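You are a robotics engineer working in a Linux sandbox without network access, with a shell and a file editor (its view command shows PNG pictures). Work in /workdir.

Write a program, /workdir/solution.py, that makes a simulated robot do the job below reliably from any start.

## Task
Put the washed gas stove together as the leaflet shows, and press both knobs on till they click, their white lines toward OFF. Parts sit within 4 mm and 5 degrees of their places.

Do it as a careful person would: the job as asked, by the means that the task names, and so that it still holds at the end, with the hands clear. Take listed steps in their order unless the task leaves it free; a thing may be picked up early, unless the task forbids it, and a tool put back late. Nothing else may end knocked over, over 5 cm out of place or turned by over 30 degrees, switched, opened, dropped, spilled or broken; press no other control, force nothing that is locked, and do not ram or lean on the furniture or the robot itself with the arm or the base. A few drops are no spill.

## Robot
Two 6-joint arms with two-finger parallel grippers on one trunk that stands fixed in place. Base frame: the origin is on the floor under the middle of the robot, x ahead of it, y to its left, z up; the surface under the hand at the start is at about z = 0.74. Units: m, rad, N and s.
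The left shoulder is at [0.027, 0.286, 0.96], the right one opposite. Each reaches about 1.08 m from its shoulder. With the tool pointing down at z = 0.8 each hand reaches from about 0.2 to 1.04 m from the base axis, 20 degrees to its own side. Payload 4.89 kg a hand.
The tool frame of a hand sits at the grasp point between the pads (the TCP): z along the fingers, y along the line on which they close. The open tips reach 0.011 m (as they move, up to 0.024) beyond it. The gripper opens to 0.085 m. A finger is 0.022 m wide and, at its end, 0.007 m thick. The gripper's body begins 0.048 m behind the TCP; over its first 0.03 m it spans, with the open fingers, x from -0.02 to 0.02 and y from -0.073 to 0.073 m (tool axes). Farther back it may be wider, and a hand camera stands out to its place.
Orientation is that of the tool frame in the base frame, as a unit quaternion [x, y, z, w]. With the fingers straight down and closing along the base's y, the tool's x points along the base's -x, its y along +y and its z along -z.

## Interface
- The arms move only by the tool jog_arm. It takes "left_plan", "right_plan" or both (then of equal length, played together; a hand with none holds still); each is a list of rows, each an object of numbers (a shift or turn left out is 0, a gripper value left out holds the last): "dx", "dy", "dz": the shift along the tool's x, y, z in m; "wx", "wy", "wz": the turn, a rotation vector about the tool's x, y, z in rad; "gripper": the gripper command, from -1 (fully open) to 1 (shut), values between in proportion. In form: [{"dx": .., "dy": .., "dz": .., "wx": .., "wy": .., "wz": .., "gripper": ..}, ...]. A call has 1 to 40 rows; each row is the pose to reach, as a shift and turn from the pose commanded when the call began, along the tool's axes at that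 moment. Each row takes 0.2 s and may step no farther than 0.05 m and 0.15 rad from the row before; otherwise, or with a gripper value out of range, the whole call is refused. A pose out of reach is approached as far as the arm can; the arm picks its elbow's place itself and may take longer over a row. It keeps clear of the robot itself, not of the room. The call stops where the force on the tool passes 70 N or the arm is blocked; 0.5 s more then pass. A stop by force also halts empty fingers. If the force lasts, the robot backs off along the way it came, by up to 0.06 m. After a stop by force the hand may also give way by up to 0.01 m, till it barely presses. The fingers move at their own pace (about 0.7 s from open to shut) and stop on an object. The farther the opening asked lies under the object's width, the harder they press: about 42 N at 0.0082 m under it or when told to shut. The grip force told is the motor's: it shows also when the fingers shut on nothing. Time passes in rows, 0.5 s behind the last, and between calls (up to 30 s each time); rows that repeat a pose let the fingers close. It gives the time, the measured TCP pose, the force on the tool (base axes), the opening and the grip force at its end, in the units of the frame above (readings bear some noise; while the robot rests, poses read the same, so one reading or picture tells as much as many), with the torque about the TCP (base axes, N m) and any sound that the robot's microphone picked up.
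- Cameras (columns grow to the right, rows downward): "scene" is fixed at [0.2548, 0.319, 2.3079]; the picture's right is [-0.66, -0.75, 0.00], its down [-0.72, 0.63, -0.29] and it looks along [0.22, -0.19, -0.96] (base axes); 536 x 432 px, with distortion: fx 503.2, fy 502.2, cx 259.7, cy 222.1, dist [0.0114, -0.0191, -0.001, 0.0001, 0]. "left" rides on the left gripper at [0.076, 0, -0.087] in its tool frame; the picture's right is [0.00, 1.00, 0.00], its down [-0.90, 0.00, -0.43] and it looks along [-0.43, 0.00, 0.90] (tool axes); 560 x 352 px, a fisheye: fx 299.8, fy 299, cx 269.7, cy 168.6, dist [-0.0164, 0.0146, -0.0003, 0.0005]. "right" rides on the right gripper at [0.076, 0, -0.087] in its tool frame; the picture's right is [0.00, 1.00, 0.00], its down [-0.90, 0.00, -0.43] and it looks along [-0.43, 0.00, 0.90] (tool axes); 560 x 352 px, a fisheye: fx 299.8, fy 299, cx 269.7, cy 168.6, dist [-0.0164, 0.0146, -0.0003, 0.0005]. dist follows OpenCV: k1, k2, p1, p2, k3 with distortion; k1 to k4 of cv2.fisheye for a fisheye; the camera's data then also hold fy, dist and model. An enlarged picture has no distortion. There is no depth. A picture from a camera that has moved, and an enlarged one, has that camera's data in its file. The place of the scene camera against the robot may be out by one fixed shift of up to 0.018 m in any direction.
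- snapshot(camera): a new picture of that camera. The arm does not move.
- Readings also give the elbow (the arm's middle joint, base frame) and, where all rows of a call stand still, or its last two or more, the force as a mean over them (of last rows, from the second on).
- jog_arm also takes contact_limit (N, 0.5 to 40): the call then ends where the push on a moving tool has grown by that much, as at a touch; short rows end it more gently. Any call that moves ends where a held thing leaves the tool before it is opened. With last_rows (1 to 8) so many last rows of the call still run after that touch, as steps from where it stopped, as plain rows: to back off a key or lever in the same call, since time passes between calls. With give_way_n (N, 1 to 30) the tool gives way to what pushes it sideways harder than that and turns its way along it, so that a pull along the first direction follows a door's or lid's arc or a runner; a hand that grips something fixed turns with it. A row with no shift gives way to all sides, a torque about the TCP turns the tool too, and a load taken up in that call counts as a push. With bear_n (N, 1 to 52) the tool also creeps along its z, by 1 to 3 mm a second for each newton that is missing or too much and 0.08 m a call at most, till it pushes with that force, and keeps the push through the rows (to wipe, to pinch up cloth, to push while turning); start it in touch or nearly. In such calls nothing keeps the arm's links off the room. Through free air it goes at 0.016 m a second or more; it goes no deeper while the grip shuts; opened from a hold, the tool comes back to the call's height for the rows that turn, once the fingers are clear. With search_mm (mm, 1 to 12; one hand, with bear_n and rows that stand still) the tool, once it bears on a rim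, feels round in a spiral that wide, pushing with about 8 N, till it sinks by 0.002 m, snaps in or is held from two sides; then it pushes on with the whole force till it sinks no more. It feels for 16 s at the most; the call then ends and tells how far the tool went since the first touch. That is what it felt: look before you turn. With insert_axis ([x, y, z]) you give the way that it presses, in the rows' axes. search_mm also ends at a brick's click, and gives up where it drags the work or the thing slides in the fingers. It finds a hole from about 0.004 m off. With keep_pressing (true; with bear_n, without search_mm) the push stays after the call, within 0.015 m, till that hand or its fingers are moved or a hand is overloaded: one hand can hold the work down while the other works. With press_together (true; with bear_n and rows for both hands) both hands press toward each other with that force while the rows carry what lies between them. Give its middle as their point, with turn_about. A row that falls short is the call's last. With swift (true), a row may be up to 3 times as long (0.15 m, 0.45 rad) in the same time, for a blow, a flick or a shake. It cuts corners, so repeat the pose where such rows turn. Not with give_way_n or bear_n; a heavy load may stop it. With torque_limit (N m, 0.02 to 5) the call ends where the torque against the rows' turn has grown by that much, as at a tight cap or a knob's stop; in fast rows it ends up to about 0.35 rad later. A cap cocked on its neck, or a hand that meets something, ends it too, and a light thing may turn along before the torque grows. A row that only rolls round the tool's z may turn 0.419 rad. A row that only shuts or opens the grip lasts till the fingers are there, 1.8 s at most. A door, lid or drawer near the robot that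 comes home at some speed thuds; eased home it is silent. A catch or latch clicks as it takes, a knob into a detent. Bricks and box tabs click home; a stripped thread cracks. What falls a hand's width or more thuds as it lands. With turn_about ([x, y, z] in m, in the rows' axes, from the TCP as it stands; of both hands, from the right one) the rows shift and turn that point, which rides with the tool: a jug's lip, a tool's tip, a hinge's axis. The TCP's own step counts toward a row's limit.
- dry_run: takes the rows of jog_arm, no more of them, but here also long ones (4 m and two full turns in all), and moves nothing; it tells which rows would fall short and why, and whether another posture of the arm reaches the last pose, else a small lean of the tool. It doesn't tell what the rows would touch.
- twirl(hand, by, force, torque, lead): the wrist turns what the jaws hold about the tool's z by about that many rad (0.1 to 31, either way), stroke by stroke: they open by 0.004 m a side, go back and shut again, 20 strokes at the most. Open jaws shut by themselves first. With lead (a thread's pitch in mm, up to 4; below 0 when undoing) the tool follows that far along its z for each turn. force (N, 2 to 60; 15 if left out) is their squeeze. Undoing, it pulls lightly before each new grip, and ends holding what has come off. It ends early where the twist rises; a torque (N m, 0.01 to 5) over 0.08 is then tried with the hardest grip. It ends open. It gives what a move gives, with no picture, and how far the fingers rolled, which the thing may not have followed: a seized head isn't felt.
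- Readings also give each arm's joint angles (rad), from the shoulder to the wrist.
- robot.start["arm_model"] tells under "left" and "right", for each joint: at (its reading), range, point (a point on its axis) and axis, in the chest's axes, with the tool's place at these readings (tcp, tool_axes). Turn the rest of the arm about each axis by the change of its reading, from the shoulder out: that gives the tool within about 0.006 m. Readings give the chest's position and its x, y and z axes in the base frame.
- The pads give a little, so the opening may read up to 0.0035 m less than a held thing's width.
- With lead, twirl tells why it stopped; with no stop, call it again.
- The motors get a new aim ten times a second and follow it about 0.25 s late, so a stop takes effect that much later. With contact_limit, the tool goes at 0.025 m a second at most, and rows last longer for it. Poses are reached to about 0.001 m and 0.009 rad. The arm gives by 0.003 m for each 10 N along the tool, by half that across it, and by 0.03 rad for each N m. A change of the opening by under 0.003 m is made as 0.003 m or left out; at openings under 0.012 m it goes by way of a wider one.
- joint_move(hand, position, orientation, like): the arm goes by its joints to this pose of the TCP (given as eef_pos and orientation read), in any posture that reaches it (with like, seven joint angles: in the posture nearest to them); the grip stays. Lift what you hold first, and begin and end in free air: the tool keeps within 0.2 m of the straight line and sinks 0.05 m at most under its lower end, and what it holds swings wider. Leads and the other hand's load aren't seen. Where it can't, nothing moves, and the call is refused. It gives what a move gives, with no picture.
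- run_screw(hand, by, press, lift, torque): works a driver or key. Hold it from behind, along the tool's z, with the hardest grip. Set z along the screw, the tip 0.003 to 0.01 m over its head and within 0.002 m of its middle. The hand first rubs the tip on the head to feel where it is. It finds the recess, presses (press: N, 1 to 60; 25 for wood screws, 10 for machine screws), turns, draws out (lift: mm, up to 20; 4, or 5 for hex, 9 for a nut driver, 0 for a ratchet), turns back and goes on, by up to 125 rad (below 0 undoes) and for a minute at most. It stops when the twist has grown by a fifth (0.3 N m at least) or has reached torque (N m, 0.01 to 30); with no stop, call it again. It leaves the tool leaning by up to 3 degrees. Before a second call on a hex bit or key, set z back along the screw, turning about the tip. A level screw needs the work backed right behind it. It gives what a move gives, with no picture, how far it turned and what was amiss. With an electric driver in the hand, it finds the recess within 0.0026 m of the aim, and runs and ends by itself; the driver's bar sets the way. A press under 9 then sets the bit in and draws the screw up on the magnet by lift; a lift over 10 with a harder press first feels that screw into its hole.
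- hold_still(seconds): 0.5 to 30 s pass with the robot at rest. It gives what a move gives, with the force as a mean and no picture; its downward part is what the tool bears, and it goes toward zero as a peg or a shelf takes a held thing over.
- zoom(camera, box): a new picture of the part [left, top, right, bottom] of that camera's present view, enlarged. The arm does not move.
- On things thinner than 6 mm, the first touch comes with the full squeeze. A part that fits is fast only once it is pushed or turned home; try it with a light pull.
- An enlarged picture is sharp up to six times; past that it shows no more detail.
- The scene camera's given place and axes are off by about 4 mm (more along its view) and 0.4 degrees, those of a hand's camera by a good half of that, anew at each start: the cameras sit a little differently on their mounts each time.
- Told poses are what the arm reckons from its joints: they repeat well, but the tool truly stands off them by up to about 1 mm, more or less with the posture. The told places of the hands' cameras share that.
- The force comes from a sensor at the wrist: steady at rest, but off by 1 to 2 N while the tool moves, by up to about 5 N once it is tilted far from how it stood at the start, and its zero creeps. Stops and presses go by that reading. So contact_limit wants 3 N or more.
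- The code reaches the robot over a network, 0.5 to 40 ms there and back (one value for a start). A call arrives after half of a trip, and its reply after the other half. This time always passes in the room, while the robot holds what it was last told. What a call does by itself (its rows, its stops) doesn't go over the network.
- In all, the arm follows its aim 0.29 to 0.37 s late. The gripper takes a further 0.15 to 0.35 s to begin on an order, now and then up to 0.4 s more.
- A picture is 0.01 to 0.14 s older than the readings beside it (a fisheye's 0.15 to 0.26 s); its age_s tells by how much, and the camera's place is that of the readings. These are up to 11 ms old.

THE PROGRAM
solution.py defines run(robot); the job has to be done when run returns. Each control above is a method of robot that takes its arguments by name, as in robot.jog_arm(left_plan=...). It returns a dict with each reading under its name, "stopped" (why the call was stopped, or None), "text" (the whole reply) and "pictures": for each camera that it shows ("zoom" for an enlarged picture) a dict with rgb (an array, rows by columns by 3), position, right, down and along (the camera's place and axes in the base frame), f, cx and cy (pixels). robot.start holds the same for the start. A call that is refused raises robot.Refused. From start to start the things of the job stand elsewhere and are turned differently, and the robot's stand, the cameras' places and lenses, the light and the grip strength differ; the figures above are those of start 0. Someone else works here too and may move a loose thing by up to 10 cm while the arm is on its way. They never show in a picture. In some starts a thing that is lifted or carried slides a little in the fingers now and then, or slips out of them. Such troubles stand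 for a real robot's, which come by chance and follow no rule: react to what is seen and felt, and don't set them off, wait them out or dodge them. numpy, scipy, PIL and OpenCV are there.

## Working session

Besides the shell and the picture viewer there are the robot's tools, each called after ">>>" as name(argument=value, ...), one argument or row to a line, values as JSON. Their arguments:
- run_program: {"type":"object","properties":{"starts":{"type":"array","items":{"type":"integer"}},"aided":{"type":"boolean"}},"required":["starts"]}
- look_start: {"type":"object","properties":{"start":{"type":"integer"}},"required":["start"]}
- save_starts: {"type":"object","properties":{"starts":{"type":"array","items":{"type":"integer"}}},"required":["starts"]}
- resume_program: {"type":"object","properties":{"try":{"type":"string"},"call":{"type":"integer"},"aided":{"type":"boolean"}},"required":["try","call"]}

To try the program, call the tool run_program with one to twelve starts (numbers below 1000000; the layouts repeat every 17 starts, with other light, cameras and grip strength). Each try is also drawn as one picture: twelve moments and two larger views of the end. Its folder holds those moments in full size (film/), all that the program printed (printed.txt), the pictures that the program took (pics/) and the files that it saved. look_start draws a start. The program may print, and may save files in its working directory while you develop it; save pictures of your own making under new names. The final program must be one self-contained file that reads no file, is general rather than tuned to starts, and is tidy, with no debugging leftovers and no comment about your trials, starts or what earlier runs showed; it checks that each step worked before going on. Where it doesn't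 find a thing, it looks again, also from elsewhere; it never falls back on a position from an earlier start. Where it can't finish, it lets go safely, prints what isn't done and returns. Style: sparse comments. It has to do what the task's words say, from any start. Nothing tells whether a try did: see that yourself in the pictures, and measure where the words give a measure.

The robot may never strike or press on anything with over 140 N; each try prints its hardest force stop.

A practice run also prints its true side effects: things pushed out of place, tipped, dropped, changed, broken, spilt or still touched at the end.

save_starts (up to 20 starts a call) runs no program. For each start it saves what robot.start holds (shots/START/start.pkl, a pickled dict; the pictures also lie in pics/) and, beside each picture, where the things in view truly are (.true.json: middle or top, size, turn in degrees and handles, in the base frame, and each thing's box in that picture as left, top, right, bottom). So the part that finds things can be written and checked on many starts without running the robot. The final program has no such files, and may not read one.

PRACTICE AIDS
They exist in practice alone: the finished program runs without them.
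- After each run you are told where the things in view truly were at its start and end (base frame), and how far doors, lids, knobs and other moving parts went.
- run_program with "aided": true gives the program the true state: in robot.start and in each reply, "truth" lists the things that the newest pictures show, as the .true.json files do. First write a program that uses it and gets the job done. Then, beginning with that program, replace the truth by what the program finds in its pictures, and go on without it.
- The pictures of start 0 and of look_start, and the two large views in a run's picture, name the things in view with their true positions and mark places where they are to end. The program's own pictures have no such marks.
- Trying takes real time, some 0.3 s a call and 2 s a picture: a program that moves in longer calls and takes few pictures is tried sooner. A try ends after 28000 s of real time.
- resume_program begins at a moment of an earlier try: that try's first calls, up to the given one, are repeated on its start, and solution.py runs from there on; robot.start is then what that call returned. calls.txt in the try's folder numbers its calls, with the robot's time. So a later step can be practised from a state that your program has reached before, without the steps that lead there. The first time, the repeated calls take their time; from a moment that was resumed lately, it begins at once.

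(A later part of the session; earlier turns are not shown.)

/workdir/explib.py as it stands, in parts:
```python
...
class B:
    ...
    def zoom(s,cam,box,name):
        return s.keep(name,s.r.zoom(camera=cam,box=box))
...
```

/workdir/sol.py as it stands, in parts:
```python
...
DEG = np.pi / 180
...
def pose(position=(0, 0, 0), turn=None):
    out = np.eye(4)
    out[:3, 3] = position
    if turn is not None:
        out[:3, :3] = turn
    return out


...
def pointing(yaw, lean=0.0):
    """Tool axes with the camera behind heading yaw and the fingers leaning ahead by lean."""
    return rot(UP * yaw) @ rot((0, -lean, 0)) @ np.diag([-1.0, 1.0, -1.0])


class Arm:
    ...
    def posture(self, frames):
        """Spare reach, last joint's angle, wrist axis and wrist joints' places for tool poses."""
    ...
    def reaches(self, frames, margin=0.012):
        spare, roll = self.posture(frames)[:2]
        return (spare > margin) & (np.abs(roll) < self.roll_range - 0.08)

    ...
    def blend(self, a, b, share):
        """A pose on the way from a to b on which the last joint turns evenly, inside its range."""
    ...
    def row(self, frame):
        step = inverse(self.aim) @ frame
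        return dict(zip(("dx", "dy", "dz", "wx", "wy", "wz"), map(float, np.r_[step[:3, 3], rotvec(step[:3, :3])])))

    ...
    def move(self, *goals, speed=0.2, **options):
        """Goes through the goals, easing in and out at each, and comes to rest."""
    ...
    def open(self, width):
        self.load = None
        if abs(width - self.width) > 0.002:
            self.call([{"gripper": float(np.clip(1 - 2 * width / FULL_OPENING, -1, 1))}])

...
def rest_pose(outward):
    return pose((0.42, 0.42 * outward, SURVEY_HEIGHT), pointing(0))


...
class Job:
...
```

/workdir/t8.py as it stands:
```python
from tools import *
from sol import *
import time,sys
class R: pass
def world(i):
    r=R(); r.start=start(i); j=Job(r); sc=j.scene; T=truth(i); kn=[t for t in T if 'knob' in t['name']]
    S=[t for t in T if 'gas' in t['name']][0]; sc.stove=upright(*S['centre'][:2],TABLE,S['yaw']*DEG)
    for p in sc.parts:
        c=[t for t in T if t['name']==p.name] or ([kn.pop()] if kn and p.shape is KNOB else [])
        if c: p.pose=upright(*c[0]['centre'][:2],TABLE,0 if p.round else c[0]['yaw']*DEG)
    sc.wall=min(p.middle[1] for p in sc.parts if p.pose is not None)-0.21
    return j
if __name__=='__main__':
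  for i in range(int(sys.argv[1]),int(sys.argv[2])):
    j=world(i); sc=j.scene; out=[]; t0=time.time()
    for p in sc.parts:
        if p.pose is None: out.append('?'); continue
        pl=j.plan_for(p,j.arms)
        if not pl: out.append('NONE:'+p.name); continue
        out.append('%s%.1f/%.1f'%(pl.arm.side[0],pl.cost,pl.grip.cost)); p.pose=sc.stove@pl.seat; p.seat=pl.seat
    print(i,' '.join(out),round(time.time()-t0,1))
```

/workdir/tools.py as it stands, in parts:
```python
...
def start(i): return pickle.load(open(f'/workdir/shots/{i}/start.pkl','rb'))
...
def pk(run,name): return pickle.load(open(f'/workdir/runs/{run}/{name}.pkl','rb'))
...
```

```bash
cd /workdir && grep -E "^\[(13[4-9]|14[0-7]|18[3-8]|21[7-9]|22[0-3]) " runs/012_start2/log.txt | grep -v -E "close|FINAL|no free" | cut -c1-250; sed -n 135,143p runs/012_start2/calls.txt | cut -c1-250; grep -E "^\[(18[3-4]) " runs/012_start0/log.txt | cut -c1-200
```

```text
[134 p69 336s] FOUND large burner base (438.0 -493.6 722.3) tilt 177 err(-28.0 -951.6 709.3) tilt 176.6/0
[134 p69 336s] !! plan_for Setback no grip on the large burner base lastfit 0.16
[139 p69 359s] DROP fail small burner base the small burner base slipped out of the fingers
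[141 p69 364s] STOP stopped in row 11 (right hand): the arm was blocked; the commanded pose is now the measured one [array([ 0.584, -0.541,  0.929])]
[141 p69 364s] !! search Setback right arm stopped: stopped in row 11 (right hand): the arm was blocked; the commanded pose is now the measured one lastfit 0.16
[183 p89 464s] FOUND large flame ring (750.7 637.0 749.0) tilt 0 err(-0.3 1.0 0.0) tilt 0.0/0
[188 p89 480s] !! recover Setback the small flame ring slipped out of the fingers lastfit 0.59
[217 p97 588s] FOUND large burner cap (590.6 713.2 748.0) tilt 0 err(-0.4 1.2 0.0) tilt 0.0/0
[217 p97 588s] DROP none small burner cap
[223 p97 610s] STOP stopped in row 3 (right hand): the held thing left the tool; the commanded pose is now the measured one [array([ 0.675, -0.455,  0.829])]
[223 p97 610s] DROP fail first knob the first knob slipped out of the fingers
135 345.2 s jog_arm
136 346.7 s jog_arm
137 350.2 s jog_arm
138 351.9 s jog_arm
139 358.7 s jog_arm
140 361.0 s jog_arm
141 364.4 s jog_arm
142 366.8 s jog_arm
143 369.2 s jog_arm
[183 p49 634s] DROP first knob tilt 90 z 79
[184 p49 638s] !! search Setback no free way for the arm lastfit 0.41
```

View /workdir/runs/012_start2/film.png

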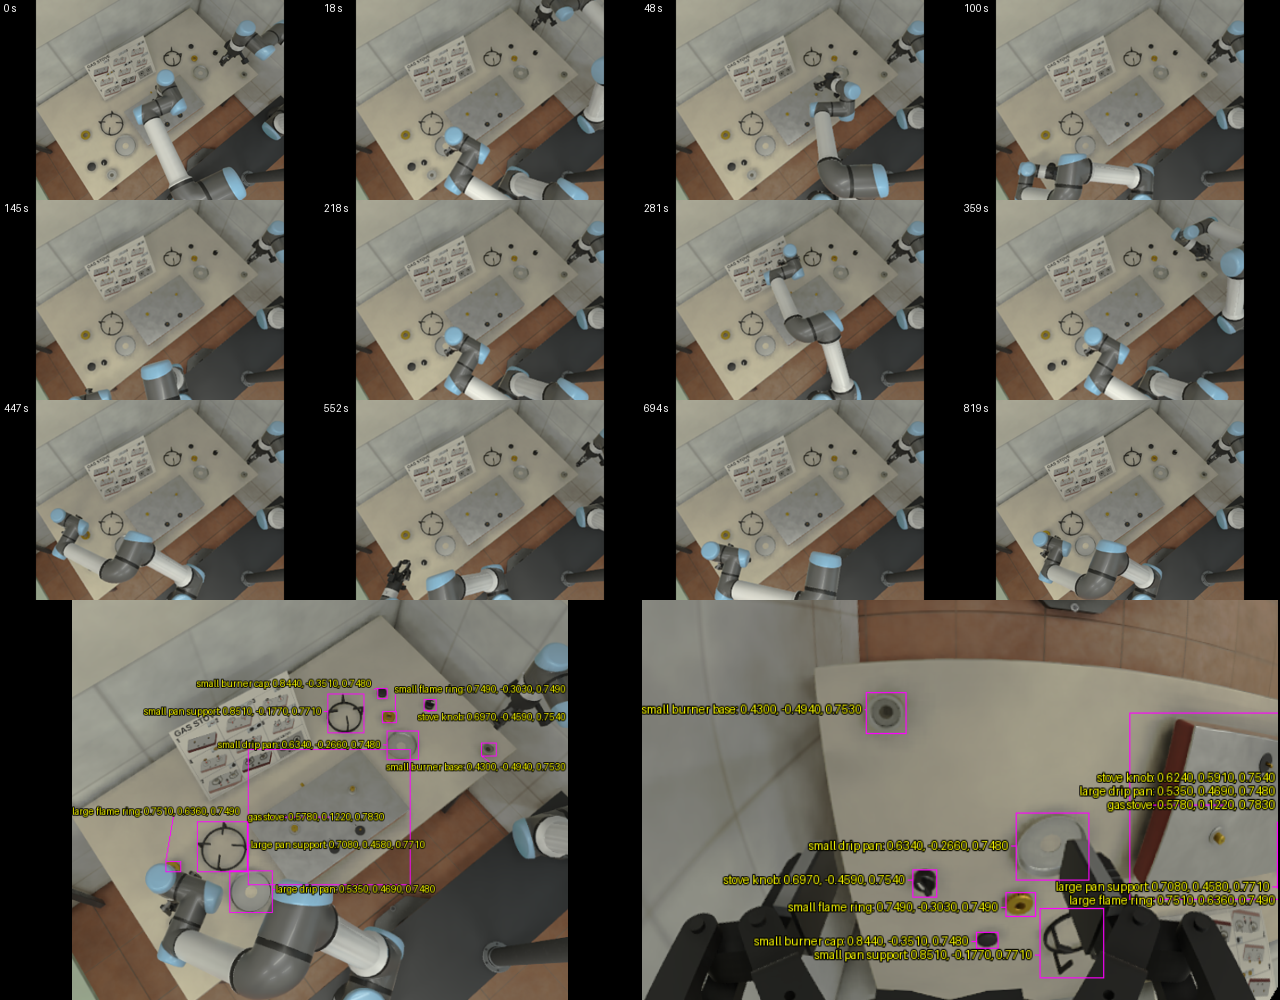

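```bash
cd /workdir && cat > dev_probe.py <<'E'


def run(robot):
    j=Job(robot); arm=j.right
    arm.move(rest_pose(-1))
    out=open('log.txt','w')
    print(robot.start['arm_model']['right']['range'],file=out)
    first=True
    for P in [(0.45,-0.5,0.82),(0.6,-0.5,0.82),(0.6,-0.5,0.95),(0.8,-0.3,0.82),(0.5,-0.1,0.9)]:
      head=np.arctan2(P[1]-arm.shoulder[1],P[0]-arm.shoulder[0])
      for az in range(0,360,45):
        res=[]
        for camup in (1,-1):
            fr=[pose(P,pointing(head+az*DEG+(0 if camup>0 else np.pi),camup*l*DEG)) for l in range(0,91,10)]
            ok=arm.reaches(np.array(fr)); n=len(ok) if ok.all() else int(np.argmin(ok))
            if n==0: res.append('-'); continue
            frames=[arm.blend(arm.aim,fr[0],s) for s in (.2,.4,.6,.8)]+fr[:n]
            try: r=robot.dry_run(right_plan=[arm.row(f) for f in frames]); t=r['text']
            except robot.Refused as e: t='REF '+str(e)
            if first: print(r.keys(),t,file=out); first=False
            res.append('%d:%s'%((n-1)*10,t[:260]))
        print(P,az,res,file=out)
E
cat sol.py dev_probe.py > solution.py
```

```text
(no output)
```

>>> run_program(
  starts=[2],
)

```text
start 2: the program ran to its end; ended at 6 s after 81 calls; force stops 0; side effects: none; picture: runs/013_start2/film.png
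truly, at the start (base frame, m): gas stove middle [0.578, 0.122, 0.783], turned -92.0 degrees; large drip pan middle [0.535, 0.469, 0.748], turned -88.0 degrees; large burner base middle [0.435, 0.64, 0.753], turned -93.0 degrees; large flame ring middle [0.751, 0.636, 0.749], turned -149.0 degrees; large burner cap middle [0.556, 0.714, 0.748], turned -117.0 degrees; large pan support middle [0.708, 0.458, 0.771], turned -86.0 degrees; small drip pan middle [0.634, -0.266, 0.748], turned -66.0 degrees; small burner base middle [0.43, -0.494, 0.753], turned 26.0 degrees; small flame ring middle [0.749, -0.303, 0.749], turned -100.0 degrees; small burner cap middle [0.844, -0.351, 0.748], turned -99.0 degrees; small pan support middle [0.851, -0.177, 0.771], turned -75.0 degrees; stove knob middle [0.529, 0.637, 0.754], turned 57.0 degrees; stove knob middle [0.692, -0.459, 0.754], turned 120.0 degrees
truly, at the end (base frame, m): gas stove middle [0.578, 0.122, 0.783], turned -92.0 degrees; large drip pan middle [0.535, 0.469, 0.748], turned -88.0 degrees; large burner base middle [0.435, 0.64, 0.753], turned -93.0 degrees; large flame ring middle [0.751, 0.636, 0.749], turned -149.0 degrees; large burner cap middle [0.556, 0.714, 0.748], turned -117.0 degrees; large pan support middle [0.708, 0.458, 0.771], turned -86.0 degrees; small drip pan middle [0.634, -0.266, 0.748], turned -66.0 degrees; small burner base middle [0.43, -0.494, 0.753], turned 26.0 degrees; small flame ring middle [0.749, -0.303, 0.749], turned -100.0 degrees; small burner cap middle [0.844, -0.351, 0.748], turned -99.0 degrees; small pan support middle [0.851, -0.177, 0.771], turned -75.0 degrees; stove knob middle [0.529, 0.637, 0.754], turned 57.0 degrees; stove knob middle [0.692, -0.459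, 0.754], turned 120.0 degrees
```

```bash
cd /workdir && head -2 runs/013_start2/log.txt | cut -c1-600; tail -n +3 runs/013_start2/log.txt | sed -E "s/[Aa]ll [0-9]* rows[^']*/ok/g; s/nothing moved[^']*//g" | cut -c1-420 | head -42
```

```text
[[-2.96706, 2.96706], [-1.65806, 1.95477], [0.0, 0.0], [0.03491, 2.86234], [-1.15192, 4.76475], [-2.96706, 2.96706], [-3.05433, 3.05433]]
dict_keys(['stopped', 'text', 'every row is in reach', 'pictures']) every row is in reach
(0.45, -0.5, 0.82) 0 ['0:every row is in reach', '0:right hand would fall short: row 5 (row 5: joint 6 at its end (1 is at the shoulder); short by 0.004 m and 0.419 rad; another posture of the arm reaches the last pose)']
(0.45, -0.5, 0.82) 45 ['0:every row is in reach', '0:every row is in reach']
(0.45, -0.5, 0.82) 90 ['70:every row is in reach', '90:every row is in reach']
(0.45, -0.5, 0.82) 135 ['50:every row is in reach', '90:every row is in reach']
(0.45, -0.5, 0.82) 180 ['40:right hand would fall short: row 5, 6, 7, 8, 9 (row 5: joint 6 at its end (1 is at the shoulder); short by 0.004 m and 0.419 rad; another posture of the arm reaches the last pose)', '90:every row is in reach']
(0.45, -0.5, 0.82) 225 ['70:every row is in reach', '90:every row is in reach']
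(0.45, -0.5, 0.82) 270 ['60:every row is in reach', '60:every row is in reach']
(0.45, -0.5, 0.82) 315 ['0:every row is in reach', '0:every row is in reach']
(0.6, -0.5, 0.82) 0 ['90:right hand would fall short: row 13, 14 (row 13: joint 4 at its end (1 is at the shoulder); short by 0.001 m and 0.07 rad; no clear posture reaches the last pose from here; it does with the tool turned by [0.035, 0.262, 0.0] rad about the base axes)', '60:right hand would fall short: row 5, 6, 7, 8, 9, 10, 11 (row 5: joint 6 at its end (1 is at the shoulder); short by 0.004 m and 0.314 rad; a
(0.6, -0.5, 0.82) 45 ['60:every row is in reach', '60:every row is in reach']
(0.6, -0.5, 0.82) 90 ['80:every row is in reach', '90:every row is in reach']
(0.6, -0.5, 0.82) 135 ['60:every row is in reach', '90:every row is in reach']
(0.6, -0.5, 0.82) 180 ['30:right hand would fall short: row 5, 6, 7, 8 (row 5: joint 6 at its end (1 is at the shoulder); short by 0.004 m and 0.314 rad; another posture of the arm reaches the last pose)', '90:every row is in reach']
(0.6, -0.5, 0.82) 225 ['70:every row is in reach', '90:every row is in reach']
(0.6, -0.5, 0.82) 270 ['60:every row is in reach', '60:every row is in reach']
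(0.6, -0.5, 0.82) 315 ["90:right hand would fall short: row 14 (row 14: the arm would meet the robot's body; short by 0.0 m and 0.122 rad; no clear posture reaches the last pose from here; it does with the tool turned by [0.209, 0.157, 0.0] rad about the base axes)", '80:every row is in reach']
(0.6, -0.5, 0.95) 0 ['50:every row is in reach', '50:right hand would fall short: row 5, 6, 7, 8, 9, 10 (row 5: joint 6 at its end (1 is at the shoulder); short by 0.003 m and 0.314 rad; another posture of the arm reaches the last pose)']
(0.6, -0.5, 0.95) 45 ['60:every row is in reach', '60:every row is in reach']
(0.6, -0.5, 0.95) 90 ['80:every row is in reach', '90:every row is in reach']
(0.6, -0.5, 0.95) 135 ['60:every row is in reach', '90:every row is in reach']
(0.6, -0.5, 0.95) 180 ['30:right hand would fall short: row 5, 6, 7, 8 (row 5: joint 6 at its end (1 is at the shoulder); short by 0.003 m and 0.314 rad; another posture of the arm reaches the last pose)', '90:every row is in reach']
(0.6, -0.5, 0.95) 225 ['70:every row is in reach', '90:every row is in reach']
(0.6, -0.5, 0.95) 270 ['60:every row is in reach', '60:every row is in reach']
(0.6, -0.5, 0.95) 315 ['90:every row is in reach', '80:every row is in reach']
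(0.8, -0.3, 0.82) 0 ['90:every row is in reach', '40:every row is in reach']
(0.8, -0.3, 0.82) 45 ['70:every row is in reach', '70:every row is in reach']
(0.8, -0.3, 0.82) 90 ['80:every row is in reach', '90:every row is in reach']
(0.8, -0.3, 0.82) 135 ['40:every row is in reach', '40:every row is in reach']
(0.8, -0.3, 0.82) 180 ['10:every row is in reach', '30:every row is in reach']
(0.8, -0.3, 0.82) 225 ['40:every row is in reach', '40:every row is in reach']
(0.8, -0.3, 0.82) 270 ['60:every row is in reach', '60:every row is in reach']
(0.8, -0.3, 0.82) 315 ['90:every row is in reach', '80:every row is in reach']
(0.5, -0.1, 0.9) 0 ['40:every row is in reach', '40:every row is in reach']
(0.5, -0.1, 0.9) 45 ['60:every row is in reach', '60:every row is in reach']
(0.5, -0.1, 0.9) 90 ['80:every row is in reach', '90:every row is in reach']
(0.5, -0.1, 0.9) 135 ['60:every row is in reach', '90:every row is in reach']
(0.5, -0.1, 0.9) 180 ['30:every row is in reach', '90:every row is in reach']
(0.5, -0.1, 0.9) 225 ['70:right hand would fall short: row 9, 10, 11, 12 (row 9: the arm would meet the other arm; short by 0.0 m and 0.122 rad; no clear posture reaches the last pose from here; it does with the tool turned by [0.175, -0.087, 0.175] rad about the base axes)', '90:right hand would fall short: row 9, 10, 11, 12, 13, 14 (row 9: the arm would meet the other arm; short by 0.0 m and 0.122 rad; another post
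(0.5, -0.1, 0.9) 270 ['60:every row is in reach', '60:every row is in reach']
(0.5, -0.1, 0.9) 315 ["90:right hand would fall short: row 14 (row 14: the arm would meet the robot's body; short by 0.0 m and 0.07 rad; no clear posture reaches the last pose from here; it does with the tool turned by [0.035, 0.262, 0.0] rad about the base axes)", '80:every row is in reach']
```

```bash
cd /workdir && cat > dev_probe.py <<'E'


def run(robot):
    s=robot.start
    print({k:np.round(v,3) for k,v in s.items() if k.startswith('right')})
    import pickle; pickle.dump({k:v for k,v in s.items()},open('s.pkl','wb'))
    robot.zoom(camera='scene',box=[330,0,536,170])
E
cat sol.py dev_probe.py > solution.py
```

```text
(no output)
```

>>> resume_program(
  try="012_start2",
  call=141,
  aided=true,
)

```text
start 2: the program ran to its end; ended at 364 s after 1 calls; force stops 0; side effects: burner base large on the floor; picture: runs/014_start2/film.png
truly, at the start (base frame, m): gas stove middle [0.578, 0.122, 0.783], turned -92.0 degrees; large drip pan middle [0.535, 0.469, 0.748], turned -88.0 degrees; large burner base middle [0.435, 0.64, 0.753], turned -93.0 degrees; large flame ring middle [0.751, 0.636, 0.749], turned -149.0 degrees; large burner cap middle [0.556, 0.714, 0.748], turned -117.0 degrees; large pan support middle [0.708, 0.458, 0.771], turned -86.0 degrees; small drip pan middle [0.634, -0.266, 0.748], turned -66.0 degrees; small burner base middle [0.43, -0.494, 0.753], turned 26.0 degrees; small flame ring middle [0.749, -0.303, 0.749], turned -100.0 degrees; small burner cap middle [0.844, -0.351, 0.748], turned -99.0 degrees; small pan support middle [0.851, -0.177, 0.771], turned -75.0 degrees; stove knob middle [0.529, 0.637,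 0.754], turned 57.0 degrees; stove knob middle [0.692, -0.459, 0.754], turned 120.0 degrees
truly, at the end (base frame, m): gas stove middle [0.578, 0.122, 0.783], turned -92.0 degrees; large drip pan middle [0.535, 0.469, 0.748], turned -88.0 degrees; large burner base middle [0.466, 0.458, 0.013], turned 29.0 degrees; large flame ring middle [0.751, 0.636, 0.749], turned -149.0 degrees; large burner cap middle [0.556, 0.714, 0.748], turned -117.0 degrees; large pan support middle [0.708, 0.458, 0.771], turned -86.0 degrees; small drip pan middle [0.634, -0.266, 0.748], turned -66.0 degrees; small burner base middle [0.43, -0.494, 0.753], turned 26.0 degrees; small flame ring middle [0.749, -0.303, 0.749], turned -100.0 degrees; small burner cap middle [0.844, -0.351, 0.748], turned -99.0 degrees; small pan support middle [0.851, -0.177, 0.771], turned -75.0 degrees; stove knob middle [0.529, 0.637, 0.754], turned 57.0 degrees; stove knob middle [0.692, -0.459, 0.754], turned 120.0 degrees
{'right_eef_pos': array([ 0.584, -0.541,  0.929]), 'right_orientation': array([-0.048,  0.803,  0.03 , -0.593]), 'right_wrist_force': array([-0.7,  3.3, -3.4]), 'right_ft_torque': array([-0.1 ,  0.42,  0.4 ]), 'right_width': np.float64(0.0), 'right_finger_force': np.float64(38.5), 'right_joint angles': array([-0.332,  0.951,  0.   ,  0.908,  0.604,  1.897, -0.216]), 'right_elbow': array([ 0.389, -0.526,  1.207]), "right joints allow a turn about the tool's z of": array([ 3.142, -2.793])}
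```

```bash
cd /workdir && cat > t12.py <<'E'
from tools import *
from sol import *
from t8 import world
j=world(2); a=j.right
s=pk('014_start2','s'); a.reading=s
print(np.round(a.tool,3)); print(a.posture(a.tool)); print(a.tool_length,a.side_step,a.wrist_length,a.upper,a.fore)
m=start(2)['arm_model']['right']
for k in m: print(k,np.round(m[k],3).tolist())
E
python3 t12.py; ls runs/014_start2/pics; cp runs/014_start2/pics/*zoom.png v/a.png
```

```text
[[-0.292 -0.042 -0.956  0.584]
 [-0.113  0.994 -0.009 -0.541]
 [ 0.95   0.105 -0.295  0.929]
 [ 0.     0.     0.     1.   ]]
(array(0.08231155), np.float64(-0.21456843964065464), array([ 0.29400306, -0.10143933, -0.95040637]), array([[ 0.81582692, -0.53908152,  1.00063362],
       [ 0.78642506, -0.52893705,  1.09567929],
       [ 0.74271535, -0.65562152,  1.09567929]]))
0.24208494 0.1340130288122764 0.1000052959250405 0.4250488441793607 0.3920027799579024
at [0.053, -0.116, 0.0, 1.734, 1.62, 1.57, 0.054]
range [[-2.967, 2.967], [-1.658, 1.955], [0.0, 0.0], [0.035, 2.862], [-1.152, 4.765], [-2.967, 2.967], [-3.054, 3.054]]
point [[0.06, -0.42, 0.0], [0.053, -0.282, 0.0], [0.053, -0.282, 0.0], [0.011, -0.416, 0.422], [0.402, -0.395, 0.404], [0.395, -0.268, 0.404], [0.495, -0.262, 0.304]]
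axis [[0.0, 0.0, 1.0], [-0.053, 0.999, 0.0], [0.0, 0.0, 0.0], [-0.053, 0.999, 0.0], [0.053, -0.999, 0.0], [-0.999, -0.053, -0.002], [0.002, 0.001, -1.0]]
167_zoom.json
167_zoom.pngTraceback (most recent call last):
  File "/workdir/t12.py", line 8, in <module>
    for k in m: print(k,np.round(m[k],3).tolist())
                        ~~~~~~~~^^^^^^^^
    return _wrapfunc(a, 'round', decimals=decimals, out=out)
    return _wrapit(obj, method, *args, **kwds)
    result = getattr(arr, method)(*args, **kwds)
numpy._core._exceptions._UFuncOutputCastingError: Cannot cast ufunc 'multiply' output from dtype('float64') to dtype('bool') with casting rule 'same_kind'
```

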